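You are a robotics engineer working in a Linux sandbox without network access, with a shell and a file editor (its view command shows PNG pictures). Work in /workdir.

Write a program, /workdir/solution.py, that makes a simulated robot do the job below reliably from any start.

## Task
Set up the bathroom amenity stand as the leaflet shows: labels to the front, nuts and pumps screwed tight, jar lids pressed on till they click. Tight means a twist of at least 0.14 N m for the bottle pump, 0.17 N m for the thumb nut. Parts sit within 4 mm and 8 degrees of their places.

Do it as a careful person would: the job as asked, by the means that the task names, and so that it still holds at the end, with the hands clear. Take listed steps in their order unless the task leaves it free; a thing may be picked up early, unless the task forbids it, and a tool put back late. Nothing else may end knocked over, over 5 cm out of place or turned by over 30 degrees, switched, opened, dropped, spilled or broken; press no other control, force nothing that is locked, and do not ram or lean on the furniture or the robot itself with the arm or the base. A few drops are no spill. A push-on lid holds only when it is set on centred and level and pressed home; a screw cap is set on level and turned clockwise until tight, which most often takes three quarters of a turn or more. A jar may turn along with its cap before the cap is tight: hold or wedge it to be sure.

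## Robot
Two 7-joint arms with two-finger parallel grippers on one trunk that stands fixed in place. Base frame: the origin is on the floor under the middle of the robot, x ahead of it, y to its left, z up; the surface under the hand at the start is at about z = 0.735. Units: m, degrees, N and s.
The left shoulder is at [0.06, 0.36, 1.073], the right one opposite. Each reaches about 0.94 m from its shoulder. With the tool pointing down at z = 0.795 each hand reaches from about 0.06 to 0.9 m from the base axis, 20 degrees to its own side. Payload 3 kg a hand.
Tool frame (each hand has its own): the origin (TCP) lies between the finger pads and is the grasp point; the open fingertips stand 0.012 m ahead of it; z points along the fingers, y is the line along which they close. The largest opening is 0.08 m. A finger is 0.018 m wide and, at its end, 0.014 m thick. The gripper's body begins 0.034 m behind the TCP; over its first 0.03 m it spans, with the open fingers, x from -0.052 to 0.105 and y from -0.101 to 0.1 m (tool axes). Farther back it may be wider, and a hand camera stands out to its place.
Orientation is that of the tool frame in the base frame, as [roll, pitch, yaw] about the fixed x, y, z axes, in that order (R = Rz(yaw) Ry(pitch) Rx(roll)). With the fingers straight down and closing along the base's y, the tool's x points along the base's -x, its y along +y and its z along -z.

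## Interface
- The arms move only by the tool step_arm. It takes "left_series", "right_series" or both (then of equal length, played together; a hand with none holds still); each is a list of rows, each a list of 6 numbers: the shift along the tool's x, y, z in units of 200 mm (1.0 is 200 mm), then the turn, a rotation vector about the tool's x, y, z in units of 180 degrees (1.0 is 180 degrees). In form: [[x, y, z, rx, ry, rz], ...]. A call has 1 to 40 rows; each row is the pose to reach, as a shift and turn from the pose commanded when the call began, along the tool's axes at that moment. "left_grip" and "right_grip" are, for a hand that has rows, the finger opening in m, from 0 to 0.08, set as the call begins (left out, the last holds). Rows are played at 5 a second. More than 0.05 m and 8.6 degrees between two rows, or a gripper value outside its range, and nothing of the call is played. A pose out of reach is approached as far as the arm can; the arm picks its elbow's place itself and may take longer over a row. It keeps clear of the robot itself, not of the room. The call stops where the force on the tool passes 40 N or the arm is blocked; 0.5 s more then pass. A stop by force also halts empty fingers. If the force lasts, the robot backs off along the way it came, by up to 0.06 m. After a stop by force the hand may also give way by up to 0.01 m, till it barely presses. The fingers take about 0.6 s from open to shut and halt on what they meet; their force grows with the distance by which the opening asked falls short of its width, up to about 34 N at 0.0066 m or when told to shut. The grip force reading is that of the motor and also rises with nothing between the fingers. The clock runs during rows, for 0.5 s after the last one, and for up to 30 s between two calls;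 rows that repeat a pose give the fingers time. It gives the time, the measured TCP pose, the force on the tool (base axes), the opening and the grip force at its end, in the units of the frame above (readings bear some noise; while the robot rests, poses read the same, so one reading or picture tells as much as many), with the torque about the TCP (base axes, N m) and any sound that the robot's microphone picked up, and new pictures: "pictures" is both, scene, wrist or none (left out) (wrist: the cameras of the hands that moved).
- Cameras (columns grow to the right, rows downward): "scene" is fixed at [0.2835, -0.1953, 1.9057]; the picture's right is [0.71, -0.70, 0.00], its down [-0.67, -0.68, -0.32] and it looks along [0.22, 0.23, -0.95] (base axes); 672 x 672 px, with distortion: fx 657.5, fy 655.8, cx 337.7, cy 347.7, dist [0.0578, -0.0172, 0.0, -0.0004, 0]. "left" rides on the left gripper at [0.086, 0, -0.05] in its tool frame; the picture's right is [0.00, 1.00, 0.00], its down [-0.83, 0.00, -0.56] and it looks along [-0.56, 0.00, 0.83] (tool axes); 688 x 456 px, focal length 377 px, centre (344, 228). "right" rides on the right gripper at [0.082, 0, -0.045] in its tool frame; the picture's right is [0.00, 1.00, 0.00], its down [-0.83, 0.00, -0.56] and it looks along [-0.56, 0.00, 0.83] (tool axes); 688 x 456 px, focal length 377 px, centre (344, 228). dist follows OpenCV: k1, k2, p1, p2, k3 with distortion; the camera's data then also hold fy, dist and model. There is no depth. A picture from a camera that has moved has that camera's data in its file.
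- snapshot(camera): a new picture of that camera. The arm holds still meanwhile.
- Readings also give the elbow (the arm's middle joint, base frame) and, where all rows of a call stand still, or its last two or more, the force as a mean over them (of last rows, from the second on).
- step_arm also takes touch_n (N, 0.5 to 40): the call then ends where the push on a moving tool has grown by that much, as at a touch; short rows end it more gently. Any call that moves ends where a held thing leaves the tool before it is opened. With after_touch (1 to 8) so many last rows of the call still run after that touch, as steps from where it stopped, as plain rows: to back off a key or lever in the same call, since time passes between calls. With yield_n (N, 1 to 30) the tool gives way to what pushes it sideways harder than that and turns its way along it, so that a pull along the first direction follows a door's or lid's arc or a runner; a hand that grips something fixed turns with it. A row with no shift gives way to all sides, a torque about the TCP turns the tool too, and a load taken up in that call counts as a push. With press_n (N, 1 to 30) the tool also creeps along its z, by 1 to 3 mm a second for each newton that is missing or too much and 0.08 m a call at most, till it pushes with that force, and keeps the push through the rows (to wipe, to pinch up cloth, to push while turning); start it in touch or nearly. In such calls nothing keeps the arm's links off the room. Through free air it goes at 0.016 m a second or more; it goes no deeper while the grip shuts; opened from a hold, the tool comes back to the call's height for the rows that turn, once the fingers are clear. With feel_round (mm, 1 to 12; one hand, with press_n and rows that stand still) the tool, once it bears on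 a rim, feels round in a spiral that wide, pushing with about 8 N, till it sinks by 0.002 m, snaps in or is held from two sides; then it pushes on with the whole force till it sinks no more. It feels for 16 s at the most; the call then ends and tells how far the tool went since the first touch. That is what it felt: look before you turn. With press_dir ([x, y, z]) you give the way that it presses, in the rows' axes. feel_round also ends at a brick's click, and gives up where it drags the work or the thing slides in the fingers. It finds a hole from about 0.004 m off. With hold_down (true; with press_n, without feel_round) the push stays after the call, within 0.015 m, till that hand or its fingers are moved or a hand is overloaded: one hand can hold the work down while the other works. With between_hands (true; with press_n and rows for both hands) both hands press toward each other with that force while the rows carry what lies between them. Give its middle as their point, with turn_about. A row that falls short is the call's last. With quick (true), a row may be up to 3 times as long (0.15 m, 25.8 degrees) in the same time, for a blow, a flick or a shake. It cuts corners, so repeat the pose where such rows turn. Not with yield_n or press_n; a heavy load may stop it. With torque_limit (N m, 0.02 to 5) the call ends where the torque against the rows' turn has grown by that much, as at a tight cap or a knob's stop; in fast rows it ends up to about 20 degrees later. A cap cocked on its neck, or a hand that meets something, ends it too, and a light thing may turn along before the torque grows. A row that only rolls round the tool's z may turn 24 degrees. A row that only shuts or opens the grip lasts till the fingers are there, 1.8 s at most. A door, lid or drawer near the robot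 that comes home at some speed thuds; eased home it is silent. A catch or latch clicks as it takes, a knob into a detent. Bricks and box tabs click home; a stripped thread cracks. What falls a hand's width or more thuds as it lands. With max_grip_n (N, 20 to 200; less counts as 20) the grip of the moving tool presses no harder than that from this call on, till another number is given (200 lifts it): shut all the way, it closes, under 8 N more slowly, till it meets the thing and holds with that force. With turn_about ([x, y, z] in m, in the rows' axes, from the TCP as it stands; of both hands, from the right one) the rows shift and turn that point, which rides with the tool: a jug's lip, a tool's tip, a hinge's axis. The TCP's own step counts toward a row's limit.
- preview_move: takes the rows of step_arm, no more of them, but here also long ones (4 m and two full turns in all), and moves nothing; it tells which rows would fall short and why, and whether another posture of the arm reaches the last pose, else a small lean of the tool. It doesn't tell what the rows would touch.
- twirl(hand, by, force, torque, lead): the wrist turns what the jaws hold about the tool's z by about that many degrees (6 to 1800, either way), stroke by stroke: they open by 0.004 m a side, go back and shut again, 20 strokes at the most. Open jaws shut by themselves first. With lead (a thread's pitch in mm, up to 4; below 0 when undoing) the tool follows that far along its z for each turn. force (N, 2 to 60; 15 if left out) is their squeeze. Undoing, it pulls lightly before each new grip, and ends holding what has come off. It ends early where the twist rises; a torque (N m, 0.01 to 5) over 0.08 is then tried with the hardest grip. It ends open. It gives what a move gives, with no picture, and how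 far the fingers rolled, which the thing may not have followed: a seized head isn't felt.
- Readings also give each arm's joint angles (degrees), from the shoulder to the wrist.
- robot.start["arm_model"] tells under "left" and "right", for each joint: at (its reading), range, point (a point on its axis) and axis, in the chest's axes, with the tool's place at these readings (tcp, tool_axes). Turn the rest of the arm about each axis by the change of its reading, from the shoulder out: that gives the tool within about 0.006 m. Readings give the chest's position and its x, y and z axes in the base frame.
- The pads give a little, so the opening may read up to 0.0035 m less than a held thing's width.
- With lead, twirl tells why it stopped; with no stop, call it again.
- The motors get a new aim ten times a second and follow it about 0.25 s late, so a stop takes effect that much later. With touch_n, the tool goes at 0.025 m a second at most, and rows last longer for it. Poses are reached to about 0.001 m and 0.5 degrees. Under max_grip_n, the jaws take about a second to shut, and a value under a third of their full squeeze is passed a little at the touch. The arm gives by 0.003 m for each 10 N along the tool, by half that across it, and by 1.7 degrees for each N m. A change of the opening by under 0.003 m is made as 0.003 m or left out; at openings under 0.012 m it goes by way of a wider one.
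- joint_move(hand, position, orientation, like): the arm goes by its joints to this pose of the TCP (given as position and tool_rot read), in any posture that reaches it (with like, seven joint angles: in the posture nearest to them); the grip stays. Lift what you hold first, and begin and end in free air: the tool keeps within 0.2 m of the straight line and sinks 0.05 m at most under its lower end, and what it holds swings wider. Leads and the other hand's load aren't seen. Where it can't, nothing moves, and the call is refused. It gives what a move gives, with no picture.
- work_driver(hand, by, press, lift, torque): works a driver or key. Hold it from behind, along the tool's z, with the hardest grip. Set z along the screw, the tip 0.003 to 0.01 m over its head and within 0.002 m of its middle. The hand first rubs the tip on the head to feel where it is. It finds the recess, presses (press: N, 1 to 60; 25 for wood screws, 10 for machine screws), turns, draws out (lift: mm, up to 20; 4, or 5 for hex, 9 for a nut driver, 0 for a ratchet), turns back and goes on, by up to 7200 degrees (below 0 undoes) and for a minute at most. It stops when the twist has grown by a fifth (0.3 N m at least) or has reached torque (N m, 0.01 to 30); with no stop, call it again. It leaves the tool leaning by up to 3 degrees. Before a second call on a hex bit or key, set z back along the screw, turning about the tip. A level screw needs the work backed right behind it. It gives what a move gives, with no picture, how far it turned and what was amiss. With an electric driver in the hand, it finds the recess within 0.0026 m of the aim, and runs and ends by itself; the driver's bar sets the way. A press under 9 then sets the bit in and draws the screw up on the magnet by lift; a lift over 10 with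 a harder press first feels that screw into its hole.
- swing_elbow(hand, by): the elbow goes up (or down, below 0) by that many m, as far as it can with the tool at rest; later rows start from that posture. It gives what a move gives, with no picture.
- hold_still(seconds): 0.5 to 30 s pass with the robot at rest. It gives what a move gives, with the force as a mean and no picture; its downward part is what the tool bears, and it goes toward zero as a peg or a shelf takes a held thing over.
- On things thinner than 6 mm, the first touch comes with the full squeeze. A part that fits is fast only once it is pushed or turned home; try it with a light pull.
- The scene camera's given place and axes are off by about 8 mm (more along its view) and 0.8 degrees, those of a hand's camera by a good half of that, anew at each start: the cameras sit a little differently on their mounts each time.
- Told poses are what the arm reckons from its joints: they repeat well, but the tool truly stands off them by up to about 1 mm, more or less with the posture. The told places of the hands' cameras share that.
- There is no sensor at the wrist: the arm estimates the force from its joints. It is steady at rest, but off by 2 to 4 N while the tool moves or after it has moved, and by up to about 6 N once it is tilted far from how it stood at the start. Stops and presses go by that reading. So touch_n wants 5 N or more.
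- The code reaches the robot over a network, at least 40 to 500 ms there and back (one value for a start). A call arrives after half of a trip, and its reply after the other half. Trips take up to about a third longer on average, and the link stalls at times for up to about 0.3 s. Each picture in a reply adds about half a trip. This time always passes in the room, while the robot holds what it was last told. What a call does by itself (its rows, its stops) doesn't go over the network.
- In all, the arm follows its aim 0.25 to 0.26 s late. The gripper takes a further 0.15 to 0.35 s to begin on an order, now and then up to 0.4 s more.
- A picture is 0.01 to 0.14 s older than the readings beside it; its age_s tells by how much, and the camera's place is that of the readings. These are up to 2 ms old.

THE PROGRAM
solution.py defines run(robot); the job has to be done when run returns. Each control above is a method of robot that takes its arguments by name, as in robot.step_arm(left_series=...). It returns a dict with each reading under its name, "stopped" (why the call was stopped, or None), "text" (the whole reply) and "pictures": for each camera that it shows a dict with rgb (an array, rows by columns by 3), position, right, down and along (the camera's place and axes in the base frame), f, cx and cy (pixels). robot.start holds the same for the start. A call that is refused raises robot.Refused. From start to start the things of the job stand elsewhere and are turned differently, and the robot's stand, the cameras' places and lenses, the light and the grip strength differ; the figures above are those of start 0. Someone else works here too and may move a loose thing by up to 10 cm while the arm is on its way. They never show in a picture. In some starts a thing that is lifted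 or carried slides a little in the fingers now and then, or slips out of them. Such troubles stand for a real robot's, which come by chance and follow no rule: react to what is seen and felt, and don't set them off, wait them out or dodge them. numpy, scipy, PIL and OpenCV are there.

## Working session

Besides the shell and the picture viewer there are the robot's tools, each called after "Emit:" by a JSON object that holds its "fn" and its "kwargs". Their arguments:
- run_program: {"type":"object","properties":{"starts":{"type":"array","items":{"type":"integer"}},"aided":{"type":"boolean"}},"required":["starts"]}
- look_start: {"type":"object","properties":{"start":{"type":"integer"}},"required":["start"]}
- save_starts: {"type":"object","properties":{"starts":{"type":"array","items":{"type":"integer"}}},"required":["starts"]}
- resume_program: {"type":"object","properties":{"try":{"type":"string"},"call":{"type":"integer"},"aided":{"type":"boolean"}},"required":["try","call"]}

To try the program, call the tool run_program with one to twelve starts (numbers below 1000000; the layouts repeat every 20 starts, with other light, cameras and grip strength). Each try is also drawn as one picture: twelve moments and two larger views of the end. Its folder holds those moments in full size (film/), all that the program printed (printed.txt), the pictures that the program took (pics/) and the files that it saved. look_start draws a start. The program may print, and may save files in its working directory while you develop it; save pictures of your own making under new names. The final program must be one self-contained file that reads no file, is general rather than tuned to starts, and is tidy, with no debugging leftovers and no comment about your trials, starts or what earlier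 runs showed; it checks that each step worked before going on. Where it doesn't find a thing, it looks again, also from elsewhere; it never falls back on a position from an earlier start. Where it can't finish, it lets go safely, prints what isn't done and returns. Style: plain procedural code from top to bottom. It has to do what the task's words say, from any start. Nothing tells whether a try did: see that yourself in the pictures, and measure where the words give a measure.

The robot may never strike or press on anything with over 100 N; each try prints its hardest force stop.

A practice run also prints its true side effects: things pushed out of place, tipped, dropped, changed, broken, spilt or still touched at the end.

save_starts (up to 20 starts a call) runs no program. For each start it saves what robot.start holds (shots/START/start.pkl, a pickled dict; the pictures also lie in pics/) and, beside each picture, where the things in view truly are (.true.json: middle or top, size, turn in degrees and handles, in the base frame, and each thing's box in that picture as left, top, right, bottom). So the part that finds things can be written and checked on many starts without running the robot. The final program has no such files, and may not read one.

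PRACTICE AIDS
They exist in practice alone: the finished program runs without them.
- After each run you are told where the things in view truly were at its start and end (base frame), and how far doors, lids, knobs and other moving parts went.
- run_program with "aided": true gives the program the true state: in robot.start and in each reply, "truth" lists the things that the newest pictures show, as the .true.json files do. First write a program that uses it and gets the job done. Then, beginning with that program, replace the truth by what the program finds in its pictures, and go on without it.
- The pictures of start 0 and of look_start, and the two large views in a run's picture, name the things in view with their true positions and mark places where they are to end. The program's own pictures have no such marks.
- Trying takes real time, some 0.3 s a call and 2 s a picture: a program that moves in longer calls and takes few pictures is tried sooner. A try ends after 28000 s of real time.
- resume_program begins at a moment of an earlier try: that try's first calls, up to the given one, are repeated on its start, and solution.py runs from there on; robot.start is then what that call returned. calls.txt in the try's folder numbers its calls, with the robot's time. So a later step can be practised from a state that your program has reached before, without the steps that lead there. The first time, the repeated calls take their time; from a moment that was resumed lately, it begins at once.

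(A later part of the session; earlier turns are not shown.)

```bash
cd /workdir; ls; ls src dev; wc -l src/*.py; cat src/g_hands.py src/h_main.py
```

```text
__pycache__
dev
pics
runs
shots
solution.py
src
src_012
src_013
start0
dev:
allplan.sh
base0.py
base1.py
cal0.py
cal14.pkl
ed.py
fake.py
lg.sh
mont.py
names.py
off.py
ortho.py
shape0.py
side.py
t_cal.py
t_cal2.py
t_col.py
t_crop.py
t_det.py
t_elbow.py
t_flow.py
t_hard.py
t_hook.py
t_leaf.py
t_loc.py
t_niche.py
t_noz.py
t_plan.py
t_post.py
t_see.py
t_shape.py
t_stand.py
t_why.py
t_world.py
world0.pkl
world1.pkl
world10.pkl
world11.pkl
world13.pkl
world15.pkl
world16.pkl
world17.pkl
world19.pkl
world2.pkl
world3.pkl
world5.pkl
world6.pkl
world7.pkl
world8.pkl

src:
a_shapes.py
b_arm.py
build.sh
c_camera.py
d_vision.py
dev.sh
e_plan.py
f_parts.py
g_hands.py
h_main.py
z_dev.py
   291 src/a_shapes.py
   294 src/b_arm.py
   278 src/c_camera.py
   406 src/d_vision.py
   249 src/e_plan.py
   165 src/f_parts.py
   279 src/g_hands.py
   101 src/h_main.py
    67 src/z_dev.py
  2130 total
# ---------------------------------------------------------------- handling

STILL = [np.zeros(6)]
THREADS = dict(nut=(1.0, 245, 32), pump=(3.0, 180, 40))  # lead, stroke and opening for the way back


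def glide(hand, goal, step, **options):
    """Moves straight to the goal in steps of this length; tells why it stopped."""
    return follow(hand, between(tool_pose(hand), goal, step, 3) + [goal] * 2, **options)


def grasp(name, move, force=200):
    """Checks from just above that the thing is still there, and shuts the fingers on it."""
    hand, thing = move["hand"], things[name]
    tool = thing["pose"] @ move["taken"]
    link["aim"] = hand, tool
    travel(hand, shifted(tool, 60 * way_out(tool)), move["wide"], picture=True)
    view = take_view(hand)
    place = fit_pose(name, thing["pose"], [view], (8, 6, 4, 3, 2), (2, 2, 0.3, 0.3, 0.3, 1))
    mark, share = agreement(name, place, view)
    log("before grasp", name, mark, share, as_step(place @ inv(pose(*place[:3, 3]))  @ inv(frame(thing["pose"][:3, :3], np.zeros(3))))[3:], (place - thing["pose"])[:3, 3], "view", view["id"])  # DEV
    if mark < 0.4 and share > 0.3:
        link["aim"] = None
        raise RuntimeError("it has been moved")
    if mark > 0.5:
        thing["pose"], tool = place, place @ move["taken"]
    stopped = glide(hand, shifted(tool, 42 * way_out(tool)), 10) or glide(hand, tool, 3, touch_n=9)
    if stopped and norm((tool_pose(hand) - tool)[:3, 3]) > 2.5:
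        raise RuntimeError("the fingers met something")
    play(hand, STILL, 0, max_grip_n=force)
    if not -4 < opening(hand) - move["width"] < 3 + move["spread"] or opening(hand) < 1:
        play(hand, STILL, move["wide"])
        raise RuntimeError("the fingers didn't find it")
    arms[hand].update(holds=name, grip=move["grip"], width=opening(hand))


def pick(name, move):
    """Takes the thing and lifts it clear; lets go again if it is held back."""
    grasp(name, move)
    hand, kind, tool = move["hand"], things[name]["kind"], tool_pose(move["hand"])
    lifted = shifted(tool, (85 if kind == "pump" else 60) * way_out(tool))
    if glide(hand, lifted, 5, touch_n=10 if kind in CAPS else 14):
        if holding(hand):
            glide(hand, tool, 2, touch_n=9)
            release(hand, move["wide"])
        raise RuntimeError("it can't be lifted")


def withdraw(hand):
    """Draws the open fingers away from a thing; gives a picture of it."""
    tool = tool_pose(hand)
    if glide(hand, shifted(tool, 60 * way_out(tool)), 5, picture=True, touch_n=11):
        glide(hand, tool, 3, touch_n=9)
        raise RuntimeError("the fingers are caught")
    return take_view(hand)


def release(hand, wide):
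    """Lets go of the held thing; gives a picture of it."""
    arm = arms[hand]
    things[arm["holds"]]["pose"] = tool_pose(hand) @ inv(arm["grip"])
    arm.update(holds=None, grip=None)
    play(hand, STILL, wide)
    return withdraw(hand)


def aim_at(name, target, view):
    """The target as this view shows it: by the stand, or by the bottle or jar that takes the part."""
    seen, base = stand_as_seen(view), things[name]["base"]
    if things[name]["kind"] in ("pump", "lid"):
        place = fit_pose(base, seen @ things[base]["goal"], [view], (6, 4, 3, 2), (1, 1, 0.1, 0.1, 0.1, 0.5))
        mark, share = agreement(base, place, view)
        log("base", base, mark, share, (place - seen @ things[base]["goal"])[:3, 3])  # DEV
        if mark < 0.15 and share > 0.35:
            things[base]["done"] = False
            raise RuntimeError(f"the {base} has left its place")
        if mark > 0.5 and share > 0.2:
            seen = shifted(seen, (place - seen @ things[base]["goal"])[:3, 3] * [1, 1, 0])
    return seen @ target


def lower(hand, goal, depth, beyond):
    """Lowers the held thing into a seat of this depth till it bears; tells how far it stays above it."""
    entry = shifted(goal, (depth + 5) * UP)
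    stopped = glide(hand, entry, 6)
    if depth > 30 and not stopped:
        stopped = glide(hand, shifted(goal, (depth - 8) * UP), 1.5, touch_n=7) \
            or glide(hand, shifted(goal, 8 * UP), 4, touch_n=8)
    if not stopped:
        glide(hand, shifted(goal, -beyond * UP), 1.2, touch_n=7)
    return (tool_pose(hand) - goal)[2, 3]


def feel_in(hand, goal):
    """Feels round on the rim for the seat; tells how far the thing stays above it."""
    play(hand, STILL * 5, press_n=8, feel_round=3, press_dir=(-tool_pose(hand)[2, :3]).tolist())
    return (tool_pose(hand) - goal)[2, 3]


def start_thread(hand, width):
    """Turns a cap that has been set on as far as the arm can in one go; gives the opening to leave it by."""
    name, grip = arms[hand]["holds"], arms[hand]["grip"]
    place, lead = tool_pose(hand) @ inv(grip), THREADS[things[name]["kind"]][0]
    path, wide, link["rooms"] = [], width + 5, {}
    for turn in range(8, 185, 8):
        turned = place @ pose(z=-lead * turn / 360 - min(turn / 50, 0.6), yaw=-turn)
        cost, room = room_cost(hand, name, shifted(turned, UP), grip, width)
        if not np.isfinite(cost + strain(hand, turned @ grip)):
            break
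        path, wide = path + [turned @ grip], room
    log("start thread", len(path) * 8)  # DEV
    if follow(hand, path + path[-1:], torque_limit=0.45):
        log("start thread stopped")  # DEV
    return wide


def put(name, move):
    """Carries the held thing to its target, seats it there and lets go; gives a picture of it."""
    hand, kind, arm = move["hand"], things[name]["kind"], arms[move["hand"]]
    final, depth, slack = move["final"], move["depth"], 1.4 if kind in THREADS else 3.5
    for _ in range(5):
        link["aim"] = hand, move["target"] @ arm["grip"]
        travel(hand, shifted(move["target"], (depth + 28) * UP) @ arm["grip"], picture=True)
        view = take_view(hand)
        if move["spread"] < 3 and fit_in_hand(view):
            link["rooms"] = {}
            move = dict(move, **best_put(hand, name, arm["grip"], move["width"], move["targets"], 20))
            if not np.isfinite(move["cost"]):
                raise RuntimeError("it has slid too far")
            continue
        goal = (aim_at(name, move["target"], view) if final else move["target"]) @ arm["grip"]
        above = lower(hand, goal, depth, 0 if kind == "soap" and final else 5 + move["spread"])
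        log("lowered", name, above)  # DEV
        if final and slack < above < depth + 3 and kind not in ("bar", "soap") and holding(hand):
            above = feel_in(hand, goal)
            log("felt", name, above, (tool_pose(hand) - goal)[:3, 3])  # DEV
        if not holding(hand):
            raise RuntimeError("it has slipped out")
        if above < (max(slack, 2) if final else 7 + move["spread"]):
            threaded = final and kind in THREADS
            return release(hand, start_thread(hand, move["width"]) if threaded else move["release"])
        glide(hand, shifted(goal, (depth + 15) * UP), 6)
    raise RuntimeError("it doesn't go into its seat")


def holding(hand):
    return arms[hand]["holds"] is not None and opening(hand) > 0.5 * arms[hand]["width"]


def best_station(name, holds, width, turn=0):
    """The cheapest hand and grip for working on a thing where it is, with room for a clockwise turn."""
    link["rooms"], place, best = {}, things[name]["pose"], NO_MOVE
    for hand in arms:
        costs = reach_cost(hand, place @ holds) + 0.3 * arms[hand]["resting"]
        spare = posture(hand, place @ holds)["roll"] - turn - ROLL_RANGE[hand][0]
        costs = np.where(spare > 10, costs + np.maximum(30 - spare, 0) / 25, np.inf)
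        for index in np.argsort(costs):
            if costs[index] < best["cost"]:
                room, wide = room_cost(hand, name, place, holds[index], width)
                if costs[index] + room < best["cost"]:
                    best = dict(cost=costs[index] + room, hand=hand, taken=holds[index], grip=holds[index],
                                width=width, spread=0, wide=wide)
    if best is NO_MOVE:
        raise RuntimeError("no hand has room there")
    return best


def clear_nozzle(hand):
    """Turns the jaws round a pump to where they have room to open wider than its nozzle reaches."""
    across = tool_pose(hand)[:3, 1]
    turns = np.degrees(np.arctan2(across[1], across[0])) + np.array([-360, -180, 0, 180, 360])
    able = np.abs(roll_of(hand) - turns - np.mean(ROLL_RANGE[hand])) < 150
    roll(hand, min(turns[able], key=abs))
    play(hand, STILL, 62)


def tighten(name):
    """Screws a cap down, stroke by stroke, till it no longer turns."""
    thing, kind = things[name], things[name]["kind"]
    lead, stroke, wide = THREADS[kind]
    thing["pose"] = levelled(kind, thing["pose"], 30)
    usual, width, _ = KINDS[kind]["grips"][0]
    holds = np.array([grip for grip, _, _ in KINDS[kind]["grips"] if norm((grip - usual)[:3, 2:].ravel()) < 0.01])
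    move = best_station(name, holds, width, stroke + 25)
    hand = move["hand"]
    grasp(name, move, 32)
    arms[hand]["holds"], home = None, tool_pose(hand)
    drop, ahead, stops = max(thing["pose"][2, 3] - thing["goal"][2, 3], 0) + 0.8, 0, 0
    due = 360 * drop / lead
    while stops < 3 and due > -900:
        if opening(hand) > width + 4:
            play(hand, STILL, 0)
        if abs(opening(hand) - width) > 4:
            play(hand, STILL, wide)
            raise RuntimeError("the fingers lost it")
        start, turn = tool_pose(hand), max(stroke - ahead, 25)
        sink, near = np.clip(drop - (home - start)[2, 3], 0, lead * turn / 360), stops or due < turn
        stopped = roll(hand, turn, (0, 0, sink), 10 if near else 23.5, torque_limit=0.28 if near else 0.38)
        turned = (as_step(inv(start) @ tool_pose(hand))[5] + 60) % 360 - 60
        play(hand, STILL, wide)
        log("stroke", name, bool(stopped), turned, (home - start)[2, 3], due, stops)  # DEV
        due, ahead = due - max(turned, 30), ahead + turned
        stops = stops + 1 if stopped and turned < 100 else int(bool(stopped))
        if ahead > stroke - 3 and stops < 3:
            ahead -= stroke
            roll(hand, -stroke)
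    thing["pose"] = pose(*tool_pose(hand)[:2, 3], thing["goal"][2, 3])
    if kind == "pump":
        clear_nozzle(hand)
    return withdraw(hand)


def press(name):
    """Presses a lid home with the fingertips."""
    things[name]["pose"] = levelled("lid", things[name]["pose"], 30)
    move = best_station(name, np.array([pose(z=36, yaw=yaw) @ DOWN for yaw in ROUND]), 0)
    hand, tool = move["hand"], things[name]["pose"] @ move["grip"]
    link["aim"] = hand, tool
    travel(hand, shifted(tool, 40 * UP), max(move["wide"] - 4, 0))
    glide(hand, tool, 8)
    if not glide(hand, shifted(tool, -11 * UP), 1.2, touch_n=7):
        raise RuntimeError("the fingers didn't find it")
    for force in (14, 22, 30):
        play(hand, STILL * 8, press_n=force)
        log("press", force, tool_pose(hand)[2, 3], link["heard"])  # DEV
        if "snap" in link["heard"] and force > 20:
            break
    return withdraw(hand)


def set_aside(hand):
    """Sets the held thing down at the first station that the hand can reach with it."""
    name, grip, width, link["rooms"] = arms[hand]["holds"], arms[hand]["grip"], arms[hand]["width"], {}
    for _, targets, depth, _ in stations(name, tool_pose(hand) @ inv(grip)):
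        move = best_put(hand, name, grip, width, targets, 14)
        if move is not NO_MOVE:
            put(name, dict(move, hand=hand, final=False, targets=targets, width=width, spread=0, depth=depth))
            return
    raise RuntimeError("there is no room to set it down")


def free_hand(hand, on_the_spot):
    """Backs the hand off into free air and rids it of what it holds."""
    arm, name = arms[hand], arms[hand]["holds"]
    play(hand, STILL * 3)
    tool = tool_pose(hand)
    if name and not holding(hand):
        log("lost", name)  # DEV
        place = tool @ inv(arm["grip"])
        things[name].update(pose=shifted(place, (BOARD - lowest(things[name]["kind"], place)) * UP), fell=True)
        arm.update(holds=None, grip=None)
    if arm["holds"] and on_the_spot:
        glide(hand, shifted(tool, -tool[2, 3] * UP), 2.5, touch_n=7)
        things[name]["fell"] = True
        release(hand, opening(hand) + 12)
    elif tool[2, 3] < 230:
        glide(hand, shifted(tool, 60 * way_out(tool)), 5, touch_n=20)
    if tool_pose(hand)[2, 3] > 170:
        square_elbow(hand)
    if arm["holds"]:
        set_aside(hand)


def recover():
    """After a mishap, brings the hand at work into free air with nothing in it."""
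    if link["aim"]:
        arms[link["aim"][0]]["failed"].append(link["aim"][1])
    for attempt in range(4):
        try:
            for hand in arms:
                if not arms[hand]["resting"]:
                    free_hand(hand, on_the_spot=attempt > 1)
            return
        except (RuntimeError, link["robot"].Refused) as trouble:
            log("TROUBLE in recover", trouble)  # DEV
            link["trouble"] = trouble
    raise RuntimeError(f"a hand can't be freed: {link['trouble']}")


# ---------------------------------------------------------------- the job


def offset_from_goal(name):
    """How far the part is from its place: sideways, in height and in degrees."""
    thing = things[name]
    kind, way = thing["kind"], (thing["pose"] - thing["goal"])[:3, 3]
    turn = angle(thing["pose"][:3, 2], UP)
    if kind != "pump" and len(KINDS[kind]["yaws"]) < 3:
        turn = min(norm(as_step(inv(thing["goal"] @ pose(yaw=yaw)) @ thing["pose"])[3:])
                   for yaw in KINDS[kind]["yaws"])
    return norm(way[:2]), way[2], turn


def advance(name, views):
    """Looks at the part and takes the next step with it; gives the pictures taken on leaving it."""
    thing = things[name]
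    if thing["base"] and not things[thing["base"]]["done"]:
        return []
    locate(name, views)
    kind, (aside, above, turn) = thing["kind"], offset_from_goal(name)
    log("offset", name, aside, above, turn)  # DEV
    if aside < 3.3 and turn < 6.5 and (thing["fastened"] and above < 2.5 if kind in CAPS else abs(above) < 3.3):
        thing["done"] = True
        return []
    if kind in CAPS and aside < 8 and turn < 12 and above < SEATS[kind][0] + 4:
        if thing["fastened"] < 2 or above < max(SEATS[kind][0] - 2, 2.5):
            view = press(name) if kind == "lid" else tighten(name)
            thing.update(fastened=thing["fastened"] + 1, fell=False)
            return [view]
    move = plan_move(name)
    thing.update(fastened=0, moves=thing["moves"] + (not move["final"]))
    pick(name, move)
    link["heard"] = ""
    return [put(name, move)]


def clear_bar(name, views):
    """Takes the bar off its supports, where the bottles would soon be in the hand's way."""
    locate(name, views)
    if things[name]["pose"][0, 3] < -125:
        return None
    move = plan_move(name, park=True)
    pick(name, move)
    return [put(name, move)]


def persist(step, name):
    """Repeats a step with a part till it has no more to do, with new tries after mishaps."""
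    views = []
    while things[name]["steps"] < 16:
        things[name]["steps"] += 1
        try:
            link["aim"] = None
            views = step(name, views)
            if not views:
                return
        except (RuntimeError, link["robot"].Refused) as trouble:
            log("TROUBLE", name, trouble)  # DEV
            link["trouble"], views = trouble, []
            recover()
    raise RuntimeError(f"the {name} can't be brought into its place ({link['trouble']})")


def inspect():
    """Looks the stand over and takes back the tick from loose parts that are no longer as they were left."""
    views = []
    for y in (110, -110, 0):
        aim = np.array([-25, y, 50.0])
        views.append(look(hand_for(aim), aim, 280, views[-1:]))
    for name, thing in things.items():
        chosen = best_views(views, middle_of(thing["kind"], thing["pose"]), name)
        log("inspect", name, [np.round(agreement(name, thing["pose"], view), 2).tolist() for view in chosen])  # DEV
        if thing["kind"] in ("sign", "jar", "lid", "mug", "dish", "soap") and chosen:
            thing["done"] = support(name, fit_pose(name, thing["pose"], chosen, (3, 2), [1] * 6), chosen) > 0.3


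def undone():
    return [name for name in things if not things[name]["done"]]


def run(robot):
    wake(robot)
    try:
        survey()
        persist(clear_bar, "locking bar")
        for last_look in (True, False):
            while undone():
                log("=====", undone()[0], link["reply"]["time_s"]); save_state(undone()[0])  # DEV
                persist(advance, undone()[0])
            if last_look:
                inspect()
    except (RuntimeError, robot.Refused) as trouble:
        print("Stopped:", trouble)
    for hand in arms:
        try:
            if not arms[hand]["resting"]:
                rest(hand)
        except (RuntimeError, robot.Refused) as trouble:
            print("Not back at rest:", trouble)
    print("Not done: " + ", ".join(undone()) if undone() else "The stand is set up.")
```

```bash
cd /workdir; cat src/f_parts.py; cat src/z_dev.py; cat dev/ed.py
```

```text
# ---------------------------------------------------------------- keeping track of the parts

TABLE = ((-380, -610), (400, 600))
SIDE_AIMS = ((-120, 260), (-130, 420), (150, 440), (150, 280), (30, 350))
MIDDLE_AIMS = ((170, 90), (0, 80), (-200, 90), (-270, 330))


def around(point):
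    """The region to which a thing at this point may have been moved."""
    return point[:2] - 140, point[:2] + 140


def hand_for(point):
    """The hand to look at this point with: the one that is at work, unless it is too far off."""
    def effort(hand):
        way = moved(arms[hand]["stand"], point[None])[0] - arms[hand]["shoulder"]
        return max(norm(way[:2]), 760) + 0.2 * abs(way[1]) + 70 * arms[hand]["resting"]

    return min(arms, key=effort)


def sweep(hand, aims):
    """Pictures of these points, mirrored to the hand's own half of the table."""
    side, views = 1 if hand == "left" else -1, []
    for x, y in aims:
        views.append(look(hand, np.array([x, y * side, 30.0]), 300, views))
    return views


def take_stock(views, without=None):
    """Searches the views for the loose parts that are missing or no longer where they were."""
    loose = [name for name in things if not things[name]["done"] and name != without]
    loose.sort(key=lambda name: (things[name]["pose"] is None, things[name]["colour"] in ("white", "metal")))
    for name in loose:
        thing = things[name]
        near, hints = TABLE, HOLDERS.get(thing["kind"], [])
        if thing["pose"] is not None:
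            middle = middle_of(thing["kind"], thing["pose"])
            chosen = best_views(views, middle, name)
            if len(chosen) < 2 or support(name, thing["pose"], chosen) > 0.5:
                continue
            near, hints = around(middle), [thing["pose"]]
        mark, place = search(name, views, near, hints)
        if thing["pose"] is None or mark < 0.55 or norm(middle_of(thing["kind"], place) - middle) > 3:  # DEV
            log("stock", name, mark, None if place is None else as_step(place))  # DEV
        if mark > 0.55:
            thing["pose"] = place


def survey():
    """Calibrates both hands on the stand and finds the parts."""
    for name, kind, colour, goal, base in PARTS:
        things[name] = dict(kind=kind, colour=colour, goal=pose(*goal), base=base, pose=None, moves=0,
                            steps=0, fell=False, fastened=0, done=False)
    first, views, backdrops = find_stand(), [], []
    for hand in (first, other(first)):
        seen = measure_stand(hand)
        feel_height(hand, seen)
        aim = np.array([240, 110 if hand == "left" else -110, 0])
        backdrops.append(look(hand, aim, 340, toward=np.array([0.6, 0, -0.8])))
        views += seen + sweep(hand, SIDE_AIMS)
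    find_leaflet(backdrops)
    take_stock(views + backdrops)
    for kind in ("nut", "pump", "lid", "mug"):
        twins = sorted((thing for thing in things.values() if thing["kind"] == kind and thing["pose"] is not None),
                       key=lambda thing: thing["goal"][1, 3])
        for thing, place in zip(twins, sorted((thing["pose"] for thing in twins), key=lambda place: place[1, 3])):
            thing["pose"] = place


def locate(name, views=()):
    """Measures the part's pose anew from close by; if it isn't there, searches the whole table."""
    thing, kind, views = things[name], things[name]["kind"], list(views)
    for _ in range(4):
        if thing["pose"] is None:
            take_stock(sum((sweep(hand, SIDE_AIMS + MIDDLE_AIMS) for hand in arms), []))
        if thing["pose"] is None:
            break
        aim = middle_of(kind, thing["pose"])
        hand = views[0]["hand"] if views else hand_for(aim)
        for count in (2, 3, 4, 5):
            while len(views) < count:
                views.append(look(hand, aim, 240, views, name))
            mark, place = search(name, views, around(aim), [thing["pose"]])
            place, sure = turned_right(name, place, views) if mark > 0.45 else (None, False)
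            if (sure and mark > 0.65) or (count > 2 and mark < 0.65):
                break
        log("located", name, mark, sure, len(views), None if place is None else as_step(place), "views", [view["id"] for view in views])  # DEV
        thing["pose"] = place
        if place is not None and norm(middle_of(kind, place) - aim) < 45:
            take_stock(views, name)
            if distances(bundle(TOPS[2:]), place[None, :3, 3] * [1, 1, 0]).min() < 0:
                follow_stand(views)
            return
        views = []
    raise RuntimeError("it isn't to be seen")


def landmarks(view, reach):
    """Like stand_edges, with the outlines of the parts that sit snugly in the stand."""
    found = [stand_edges(view, reach)]
    for name, thing in things.items():
        if thing["done"] and thing["kind"] in ("bottle", "bar", "jar", "lid", "mug", "dish"):
            match = edge_matches(view, thing["kind"], thing["goal"], screens(view, name), reach)
            if match:
                spots = pixels(view, match["local"]) + match["offset"][:, None] * match["normals"]
                clear = np.flatnonzero(match["height"] > 4)[::3]
                found.append((moved(thing["goal"], match["points"])[clear], spots[clear], match["normals"][clear]))
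    return [np.vstack(column) for column in zip(*found)]


def stand_as_seen(view):
    """The stand's pose in this view, which shows the small errors of the arm in this posture."""
    seen, stand, sigma = np.eye(4), arms[view["hand"]]["stand"], np.array([1.5, 1.5, 0.7, 0.1, 0.1, 0.2])
    for reach in (9, 5, 3):
        told = stand @ inv(seen) @ inv(stand) @ view["told"]
        points, spots, normals = landmarks(dict(view, told=told), reach)
        if len(points) < 30:
            return np.eye(4)

        def misses(change):
            local = moved(inv(camera_pose(view)) @ nudge(change), points)
            return dot(pixels(view, local) - spots, normals)

        change = as_step(seen)
        for scale in (reach, reach / 3, reach / 6):
            weight = 1 / np.hypot(misses(change), scale) / np.sqrt(max(1, len(points) / 60))
            change = least_squares(lambda step: np.r_[weight * misses(step), step / sigma], change, method="lm").x
        seen = nudge(change)
    log("stand seen", as_step(seen), len(points), np.median(np.abs(misses(change))))  # DEV
    return seen if np.median(np.abs(misses(change))) < 1.3 else np.eye(4)


def follow_stand(views):
    """Moves the frame along with the stand, which may have been nudged."""
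    x, y, _, _, _, yaw = np.median([as_step(stand_as_seen(view)) for view in views], 0)
    for arm in arms.values():
        arm["stand"] = arm["stand"] @ pose(x, y, 0, yaw)
    for thing in things.values():
        if thing["pose"] is not None and not thing["done"]:
            thing["pose"] = inv(pose(x, y, 0, yaw)) @ thing["pose"]


def fit_in_hand(view):
    """Corrects the grip by what the hand's camera shows of the held thing; tells if it has slid."""
    arm = arms[view["hand"]]
    name, tool = arm["holds"], inv(arm["stand"]) @ view["tool"]
    believed = tool @ inv(arm["grip"])
    place = fit_pose(name, believed, [view], (5, 4, 3, 2), (0.5, 0.3, 0.3, 0.5, 0.7, 1), tool)
    steady = best = agreement(name, place, view)[0]
    if steady < 0.75:
        for sag in (0, 3, 6, 10, 15):
            for tip in (0, 5, -5, 11, -11, 20, -20, 32, -32):
                start = shifted(tool @ pose(pitch=tip) @ inv(arm["grip"]), -sag * way_out(tool))
                trial = fit_pose(name, start, [view], (8, 5, 3, 2), (3, 0.3, 3, 1, 6, 2), tool)
                mark, share = agreement(name, trial, view)
                mark = mark * min(1, 4 * share) - 0.002 * (sag + abs(tip))
                if mark > max(best, steady + 0.12):
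                    best, place = mark, trial
    change = as_step(inv(tool) @ place @ arm["grip"])
    log("in hand", name, steady, best, change, "view", view["id"])  # DEV
    arm["grip"] = inv(place) @ tool
    return norm(change[:3]) > 2.5 or norm(change[3:]) > 2.5




# ---- DEV
import pickle as _pickle, time as _time
_VIEWS, _T0, _CALLS = [], _time.time(), [0]
_LIMIT = 4200
np.set_printoptions(precision=2, suppress=True, linewidth=200)


def log(*a):
    with open("log.txt", "a") as f:
        print(*[round(float(x), 3) if isinstance(x, (float, np.floating)) else x for x in a], file=f)


def log_call(hand, steps, width, options):
    r = link["reply"]; _CALLS[0] += 1
    if _time.time() - _T0 > _LIMIT:
        raise TimeoutError("dev time limit")
    extra = [l for l in r["text"].split("\n") if not l.startswith(("left_", "right_", "chest", "time", "stops so", "stopped")) and "joints allow" not in l and "hardest press" not in l]
    p = posture(hand, tool_pose(hand)); t = tool_pose(hand)
    log(f"  c{_CALLS[0]} {hand[0]} t{r['time_s']} n{len(steps)} w{width and round(width, 1)}", {k: v for k, v in options.items() if not k.startswith(hand) and k != "pictures"} or "", t[:3, 3].round(1), t[:3, 2], "W", round(opening(hand), 1), "F", reading(hand, "wrist_force"),
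        "q", [round(q) for q in reading(hand, "joint angles")], "model", round(float(p["fold"])), round(float(p["roll"])), (r["stopped"] or "")[:110], extra or "")
    with open("post.txt", "a") as f:
        print(hand, *told_pose(hand)[:3].ravel(), *reading(hand, "joint angles"), *reading(hand, "elbow"), file=f)


def log_elbow(hand, before, square):
    after = np.array(reading(hand, "joint angles"))
    log("  e", hand[0], before.round(), "->", after.round(), "want", square.round(), link["reply"]["stopped"] or "")


def log_view(view, picture):
    view["id"] = len(_VIEWS)
    _VIEWS.append({**{k: v for k, v in view.items() if k != "rgb"}, "png": cv2.imencode(".png", np.asarray(picture["rgb"]))[1], "call": _CALLS[0], "truth": link["reply"].get("truth"),
                   "things": {n: dict(t) for n, t in things.items()}, "holds": arms[view["hand"]]["holds"], "grip": arms[view["hand"]]["grip"]})


def dump():
    _pickle.dump(dict(views=_VIEWS, arms=arms, things=things), open("views.pkl", "wb"))
    log("real", _time.time() - _T0, "cpu", _time.process_time())


def save_state(name):
    _pickle.dump(dict(arms=arms, things=things, wall=WALLS[3], call=_CALLS[0]), open(f"state_{list(things).index(name):02d}.pkl", "wb"))


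_run, _persist = globals().get("run"), globals().get("persist")


def persist(step, name):
    try:
        _persist(step, name)
    except RuntimeError as e:
        log("GAVE UP", name, e); print("gave up", name, e)
        link["gave"] = link.get("gave", 0) + 1; things[name]["done"] = True
        if link["gave"] > 2:
            raise


def run(robot):
    import traceback
    try:
        _run(robot)
    except Exception:
        log(traceback.format_exc()); print(traceback.format_exc()[-500:])
    finally:
        dump()
import re,sys
def sub(f,a,b,n=1):
    p=f'/workdir/src/{f}'; import glob; p=glob.glob(p+'*.py')[0]; s=open(p).read()
    assert s.count(a)>=1,(f,a[:60]); assert n==0 or s.count(a)==n,(f,a[:60],s.count(a))
    open(p,'w').write(s.replace(a,b))
def fn(f,name,new):
    import glob; p=glob.glob(f'/workdir/src/{f}*.py')[0]; s=open(p).read()
    m=re.search(r'^def '+name+r'\(.*?(?=^\S|\Z)',s[s.index('def '+name+'(') if s.startswith('def '+name+'(') else s.index('\ndef '+name+'(')+1:].replace('def '+name,'def '+name,1),re.S|re.M) if 0 else None
    i=s.index('\ndef '+name+'(')+1; m=re.search(r'\n\S',s[i+4:]); j=i+4+m.start()+1 if m else len(s)
    tail=s[i:j]; gap=tail[len(tail.rstrip('\n')):]
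    open(p,'w').write(s[:i]+(new.strip('\n')+gap if new.strip() else '')+s[j:])
```

```bash
cd /workdir; cat src/a_shapes.py
```

```text
"""Sets up the bathroom amenity stand.

Lengths are in mm and angles in degrees. A pose is a 4 x 4 matrix in the stand's frame: the origin
lies on the table under the middle of the stand, x points to its back, y to its left and z up.
"""
import itertools

import cv2
import numpy as np
from scipy.optimize import least_squares
from scipy.spatial import ConvexHull
from scipy.spatial.transform import Rotation

# ---------------------------------------------------------------- poses

UP = np.array([0.0, 0.0, 1.0])
DOWN = np.diag([-1.0, 1.0, -1.0, 1.0])


def pose(x=0.0, y=0.0, z=0.0, yaw=0.0, pitch=0.0, roll=0.0):
    turn = Rotation.from_euler("xyz", [roll, pitch, yaw], degrees=True)
    return frame(turn.as_matrix(), [x, y, z])


def frame(axes, origin):
    """Pose, or array of poses, with these axes and this origin."""
    result = np.zeros(np.shape(axes)[:-2] + (4, 4))
    result[..., :3, :3], result[..., :3, 3], result[..., 3, 3] = axes, origin, 1.0
    return result


def nudge(step):
    """Pose, or array of poses, from a shift and a rotation vector."""
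    step = np.asarray(step, float)
    return frame(Rotation.from_rotvec(step[..., 3:], degrees=True).as_matrix(), step[..., :3])


def as_step(place):
    return np.r_[place[:3, 3], Rotation.from_matrix(place[:3, :3]).as_rotvec(degrees=True)]


def shifted(place, shift):
    return frame(place[..., :3, :3], place[..., :3, 3] + shift)


def inv(place):
    return np.linalg.inv(place)


def moved(place, points):
    return points @ np.swapaxes(place[..., :3, :3], -1, -2) + place[..., None, :3, 3]


def norm(vectors):
    return np.linalg.norm(vectors, axis=-1)


def unit(vectors):
    return vectors / (norm(vectors)[..., None] + 1e-9)


def dot(a, b):
    return (a * b).sum(-1)


def angle(a, b):
    return np.degrees(np.arccos(np.clip(dot(unit(a), unit(b)), -1, 1)))


# ---------------------------------------------------------------- shapes


def ring(z, a, b=None, corner=None, count=40):
    """Level outline at height z: a circle, or a rectangle with round corners."""
    b, corner = b or a, a if corner is None else corner
    t = (np.arange(count) + 0.5) * 2 * np.pi / count
    x = np.sign(np.cos(t)) * (a - corner) + corner * np.cos(t)
    y = np.sign(np.sin(t)) * (b - corner) + corner * np.sin(t)
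    return np.c_[x, y, np.full(count, z)]


def stack(*rings):
    """Corner points of a convex solid."""
    return np.vstack([ring(*sizes) for sizes in rings])


def block(x0, x1, y0, y1, z0, z1, corner=0.0, place=np.eye(4)):
    """Box with round upright edges: its pose, half sizes and corner radius."""
    middle = pose((x0 + x1) / 2, (y0 + y1) / 2, (z0 + z1) / 2)
    return place @ middle, np.abs([x1 - x0, y1 - y0, z1 - z0]) / 2, corner


def rod(radius, z0, z1, x=0.0, y=0.0):
    return block(x - radius, x + radius, y - radius, y + radius, z0, z1, radius)


def bundle(blocks):
    """The blocks as arrays: inverse poses, half sizes and corner radii."""
    places, halves, corners = zip(*blocks)
    return inv(np.array(places)), np.array(halves), np.array(corners, float)


def distances(blocks, points):
    """Signed distance from each block of a bundle to each point."""
    inverse, half, corner = blocks
    local = np.abs(moved(inverse, points)) - half[:, None]
    x, y = local[..., 0] + corner[:, None], local[..., 1] + corner[:, None]
    side = np.hypot(np.maximum(x, 0), np.maximum(y, 0)) + np.minimum(np.maximum(x, y), 0)
    side, z = side - corner[:, None], local[..., 2]
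    return np.hypot(np.maximum(side, 0), np.maximum(z, 0)) + np.minimum(np.maximum(side, z), 0)


def patch(xs, ys, zs):
    """All points that have one each of these coordinates."""
    return np.stack(np.meshgrid(xs, ys, zs), -1).reshape(-1, 3).astype(float)


def shell(blocks, spacing):
    """Points that cover the surface of these blocks."""
    points = []
    for place, half, corner in blocks:
        grid = patch(*(np.linspace(-h, h, int(np.ceil(2 * h / spacing)) + 1) for h in half))
        grid = grid[(np.abs(grid) > half - 1e-6).any(1)]
        core = np.clip(grid[:, :2], corner - half[:2], half[:2] - corner)
        out = grid[:, :2] - core
        grid[:, :2] = core + unit(out) * np.minimum(norm(out), corner)[:, None]
        points.append(moved(place, grid))
    return np.vstack(points)


def grips(width, heights, yaws, leans, cost=0.0, backs=(0,), spots=((0, 0),)):
    """Ways to hold a thing: the tool's pose in the thing's frame, the width there and a cost."""
    return [(pose(*spot, z, yaw, lean) @ DOWN @ pose(z=-back), width, cost + 0.15 * rank + back / 20)
            for rank, (spot, z) in enumerate((spot, z) for spot in spots for z in heights)
            for yaw in yaws for lean in leans for back in backs]


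ROUND, SQUARE = range(0, 360, 15), range(0, 360, 90)
SLIGHT = (0, 6, -6, 12, -12, 19, -19, 26, -26, 34, -34)
SLANT = SLIGHT + (45, -45, 56, -56, 68, -68)
STEEP = SLANT + (79, -79, 90, -90, 101, -101, 112, -112)
BELOW = [180 + lean for lean in SLANT]
LABEL = np.array([[-22, -17.1, 23], [-22, 17.1, 23], [-22, 17.1, 62.7], [-22, -17.1, 62.7]])
CARD = np.array([[0, -27.5, 0], [0, 27.5, 0], [0, 27.5, 74], [0, -27.5, 74]])
AHEAD = np.array([1.0, 0.0, 0.0])
ON_ITS_SIDE = [pose(pitch=90) @ pose(yaw=yaw) for yaw in SQUARE]
ON_ITS_HEAD = [pose(pitch=180)]

# solids: convex pieces of the outline; lines: sharp edges, with the way they face; blocks: the room
# that the thing takes; yaws: turns about its axis that leave its place the same; rests: ways to lie;
# settle: the tilt from which it safely drops on to its foot.
KINDS = {
    "bottle": dict(
        solids=[stack((0, 20, 20, 3), (2.5, 22, 22, 4.8), (76.6, 21.9, 21.9, 4.8), (79, 19, 19, 3.8)),
                stack((79, 10.7), (101, 10.7), (102, 10))],
        lines=[(ring(102, 7.7), UP), (LABEL, -AHEAD)],
        blocks=[block(-22, 22, -22, 22, 0, 79, 4.8), rod(10.7, 79, 102)],
        grips=grips(21.4, [95], ROUND, SLANT)
        + grips(44, [48, 60, 35, 72, 22], SQUARE, STEEP, 0.3, (0, 10, 18)),
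        yaws=[0], rests=ON_ITS_SIDE, settle=7),
    "bar": dict(
        solids=[stack((0, 19, 130, 0, 4), (8, 19, 130, 0, 4))],
        lines=[(ring(8, 12.4) + [0, y, 0], UP) for y in (-65, 0, 65)]
        + [(ring(8, 3.7, count=16) + [0, y, 0], UP) for y in (-115, 115)],
        blocks=[block(-19, 19, -130, 130, 0, 8)],
        grips=grips(38, [13.7, 9], (90, 270), (0,))
        + grips(38, [14.7, 9], (90, 270), SLIGHT[1:], 0.3, spots=((0, 0), (0, 20), (0, -20))),
        yaws=[0, 180], rests=[], settle=14),
    "nut": dict(
        solids=[stack((0, 11), (1, 11.9), (11, 11.9), (17, 10.4))],
        lines=[(ring(17, 10.4), UP)],
        blocks=[rod(11.8, 0, 17)],
        grips=grips(23, [14.5], ROUND, SLIGHT) + grips(23, [12], ROUND, STEEP, 0.2, (3, 6))
        + grips(23, [4], ROUND, BELOW, 0.2, (2, 6)),
        yaws=ROUND, rests=ON_ITS_SIDE[:1] + ON_ITS_HEAD, settle=24),
    "pump": dict(
        solids=[stack((0, 15), (15.5, 14.8), (19, 12.5)), stack((23, 10.7), (36, 10.7), (37, 9.8)),
                moved(pose(z=33.05, pitch=-90), stack((5, 2.65, 3.2, 1.8, 16), (24.4, 2.65, 3.2, 1.8, 16))),
                stack((-73, 2.5, 2.5, 2.5, 12), (0, 2.5, 2.5, 2.5, 12))],
        lines=[],
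        blocks=[rod(15, 0, 17), rod(11, 17, 37), block(-24.5, 0, -3.2, 3.2, 30.5, 36), rod(2.5, -73, 0)],
        grips=grips(30, [15, 17.5], [yaw for yaw in ROUND if abs(yaw % 180 - 90) > 40], SLIGHT)
        + grips(30, [12, 15], ROUND, STEEP[9:], 0.2, (2, 5)),
        yaws=[0], rests=ON_ITS_SIDE, settle=0),
    "sign": dict(
        solids=[stack((0, 2.4, 27.5, 0, 4), (74, 2.4, 27.5, 0, 4))],
        lines=[(CARD + 2.4 * way, way) for way in (AHEAD, -AHEAD)],
        blocks=[block(-2.4, 2.4, -27.5, 27.5, 0, 74)],
        grips=grips(4.8, [68], (90, 270), SLIGHT)
        + grips(55, [62, 50], (0, 180), STEEP, 1.0, (0, 11, 13.5, 16, 19)),
        yaws=[0, 180], rests=ON_ITS_SIDE[:1], settle=0),
    "jar": dict(
        solids=[stack((0, 21), (1.2, 22), (52, 22.1))],
        lines=[(ring(52, 18.8), UP), (ring(52, 22.1), UP)],
        blocks=[rod(22, 0, 52)],
        grips=grips(44, [44, 50, 30], ROUND, STEEP) + grips(44, [22, 10], ROUND, BELOW),
        yaws=ROUND, rests=ON_ITS_SIDE[:1] + ON_ITS_HEAD, settle=14),
    "lid": dict(
        solids=[stack((6.5, 22.4), (17, 22.4), (17.4, 22.1)), stack((0, 18.3), (6.5, 18.3))],
        lines=[(ring(17.4, 22.1), UP), (ring(0, 18.3), -UP)],
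        blocks=[rod(22.5, 6.5, 17.5), rod(18.3, 0, 6.5)],
        grips=grips(44.5, [19], ROUND, SLANT) + grips(44.5, [3.5, 1], ROUND, BELOW),
        yaws=ROUND, rests=ON_ITS_SIDE[:1] + ON_ITS_HEAD, settle=24),
    "mug": dict(
        solids=[stack((0, 24.9), (1.5, 25.9), (78, 28.6))],
        lines=[(ring(78, 25.3), UP), (ring(78, 28.6), UP)],
        blocks=[rod(27.3, 0, 39), rod(28.6, 39, 78)],
        grips=grips(57, [70, 77], ROUND, SLANT) + grips(55.5, [52, 38], ROUND, STEEP, 0.3, (0, 8))
        + grips(54.5, [26, 14], ROUND, BELOW, 0, (0, 8)),
        yaws=ROUND, rests=[pose(pitch=88)] + ON_ITS_HEAD, settle=14),
    "dish": dict(
        solids=[stack((0, 25.2, 36.5, 4.4), (1.5, 26.4, 37.7, 5.4), (24, 26.8, 38.1, 5.4))],
        lines=[(ring(24, 23.7, 35, 2.4), UP), (ring(24, 26.7, 38, 5.4), UP)],
        blocks=[block(-26.7, 26.7, -38, 38, 0, 8, 5.4), block(-26.7, -23.7, -35, 35, 8, 24),
                block(23.7, 26.7, -35, 35, 8, 24), block(-24, 24, -38, -35, 8, 24),
                block(-24, 24, 35, 38, 8, 24)],
        grips=grips(53.4, [24.5, 18], (90, 270), SLANT) + grips(53.4, [6, 0], (90, 270), BELOW)
        + grips(3, [24.5], (90, 270), SLIGHT, 0.3, spots=((-25.2, 0), (25.2, 0)))
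        + grips(3, [25], (0, 180), SLANT, 1.0, spots=((0, -36.5), (0, 36.5))),
        yaws=[0, 180], rests=ON_ITS_SIDE[:2] + ON_ITS_HEAD, settle=24),
    "soap": dict(
        solids=[stack(*[(z, 18 - cut, 28 - cut, 7.7 - cut)
                        for rise, cut in ((6.7, 0), (3.5, 0.8), (1.1, 3.1), (0, 6.5))
                        for z in (rise, 26 - rise)])],
        lines=[],
        blocks=[block(-18, 18, -28, 28, 0, 26, 7.7)],
        grips=grips(56, [24.5], (0, 180), SLIGHT[:5]) + grips(56, [18], (0, 180), STEEP, 0.3, (0, 6))
        + grips(36, [18], (90, 270), STEEP, 0.3, (0, 6)),
        yaws=[0, 180], rests=ON_ITS_SIDE[:2], settle=24),
}

# What tells a thing's foot from its top: light points, dark points and the way they face.
PRINTS = dict(nut=[(ring(0, 7.5, count=12), ring(0, 1.2, count=6), -UP)],
              sign=[(patch(2.4 * way[0], range(-10, 11, 2), (61, 62.5, 64)),
                     patch(2.4 * way[0], range(-10, 11, 2), (11.5, 13)), way) for way in (AHEAD, -AHEAD)])

# The stand: heights, light-floored pockets (x, y, half sizes, corner radius) and posts.
BOARD, FLOOR, SLAB, POST, STUD = 9.0, 16.9, 27.4, 98.0, 115.0
SLAB_OUTLINE = (-1.0, 0.0, 85.35, 186.7, 0.0)
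POCKETS = [(45, y, 22.5, 22.5, 0) for y in (107, 42, -23)] \
    + [(-45, y, 27.1, 27.1, 27.1) for y in (148, 78)] \
    + [(-45, y, 22.6, 22.6, 22.6) for y in (12, -50)] + [(-45, -132.2, 27.65, 38.8, 0)]
POSTS = (157, -73)

# What stands fixed round the stand. The first blocks are tops on which things rest.
TOPS = [block(-385, 485, -614, 659, -100, 0), block(-120, 188, -428, 428, -50, BOARD),
        block(-86.4, 84.4, -186.7, 186.7, -50, SLAB)]
FIXTURES = [rod(8, SLAB, POST, 45, y) for y in POSTS] + [rod(2.7, POST, STUD, 45, y) for y in POSTS] \
    + [block(120, 170, 231, 414, 0, 90), block(10, 60, -412, -398, 0, 23),
       block(130, 180, 84, 92, 0, 21), block(130, 180, -92, -84, 0, 21)]
WALLS = [block(48, 900, 540, 760, -100, 1500), block(-900, 900, -900, -614, -100, 1500),
         block(485, 900, -900, 900, -100, 1500),
         block(0, 200, -335, 335, -100, 310, place=pose(212, pitch=24))]

# The leaflet's steps: each part with its kind, its colour, its place and the part that it goes on.
PARTS = [
    ("shampoo bottle", "bottle", "orange", (45, 107, FLOOR), None),
    ("shower gel bottle", "bottle", "green", (45, 42, FLOOR), None),
    ("body lotion bottle", "bottle", "purple", (45, -23, FLOOR), None),
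    ("locking bar", "bar", "metal", (45, 42, POST), None),
    ("left thumb nut", "nut", "brass", (45, 157, 106), "locking bar"),
    ("right thumb nut", "nut", "brass", (45, -73, 106), "locking bar"),
    ("shampoo pump", "pump", "black", (45, 107, 107), "shampoo bottle"),
    ("shower gel pump", "pump", "black", (45, 42, 107), "shower gel bottle"),
    ("body lotion pump", "pump", "black", (45, -23, 107), "body lotion bottle"),
    ("sign", "sign", "teal", (45.4, -138.2, FLOOR), None),
    ("blue jar", "jar", "blue", (-45, 12, FLOOR), None),
    ("pink jar", "jar", "pink", (-45, -50, FLOOR), None),
    ("blue jar's lid", "lid", "tan", (-45, 12, 62.8), "blue jar"),
    ("pink jar's lid", "lid", "tan", (-45, -50, 62.8), "pink jar"),
    ("right mug", "mug", "white", (-45, 78, FLOOR), None),
    ("left mug", "mug", "white", (-45, 148, FLOOR), None),
    ("soap dish", "dish", "white", (-45, -132.2, FLOOR), None),
    ("soap", "soap", "yellow", (-45, -132.2, FLOOR + 8.2), "soap dish"),
]

# For each kind: how far over its place it is let go or starts to screw, and how deep it is in by then.
SEATS = dict(bottle=(0, 10.5), bar=(0, 21), nut=(6.4, 3), pump=(9.5, 76), sign=(0, 10.5), jar=(0, 10.5),
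             lid=(0, 6.5), mug=(0, 10.5), dish=(0, 10.5), soap=(5.3, 13))
CAPS = ("nut", "pump", "lid")

# Where the holders beside the stand would have their parts; these are the first poses to be checked.
HOLDERS = dict(bar=[pose(155, 0, 21)], sign=[pose(35, -405, BOARD, 90)],
               pump=[pose(145, y, 90) for y in (261, 323, 385)])

# ---------------------------------------------------------------- state

arms = {}    # for each hand: readings, calibration and what it holds
things = {}  # for each part: kind, colour, pose and whether it is in its place
link = {}    # the robot and its last reply
```

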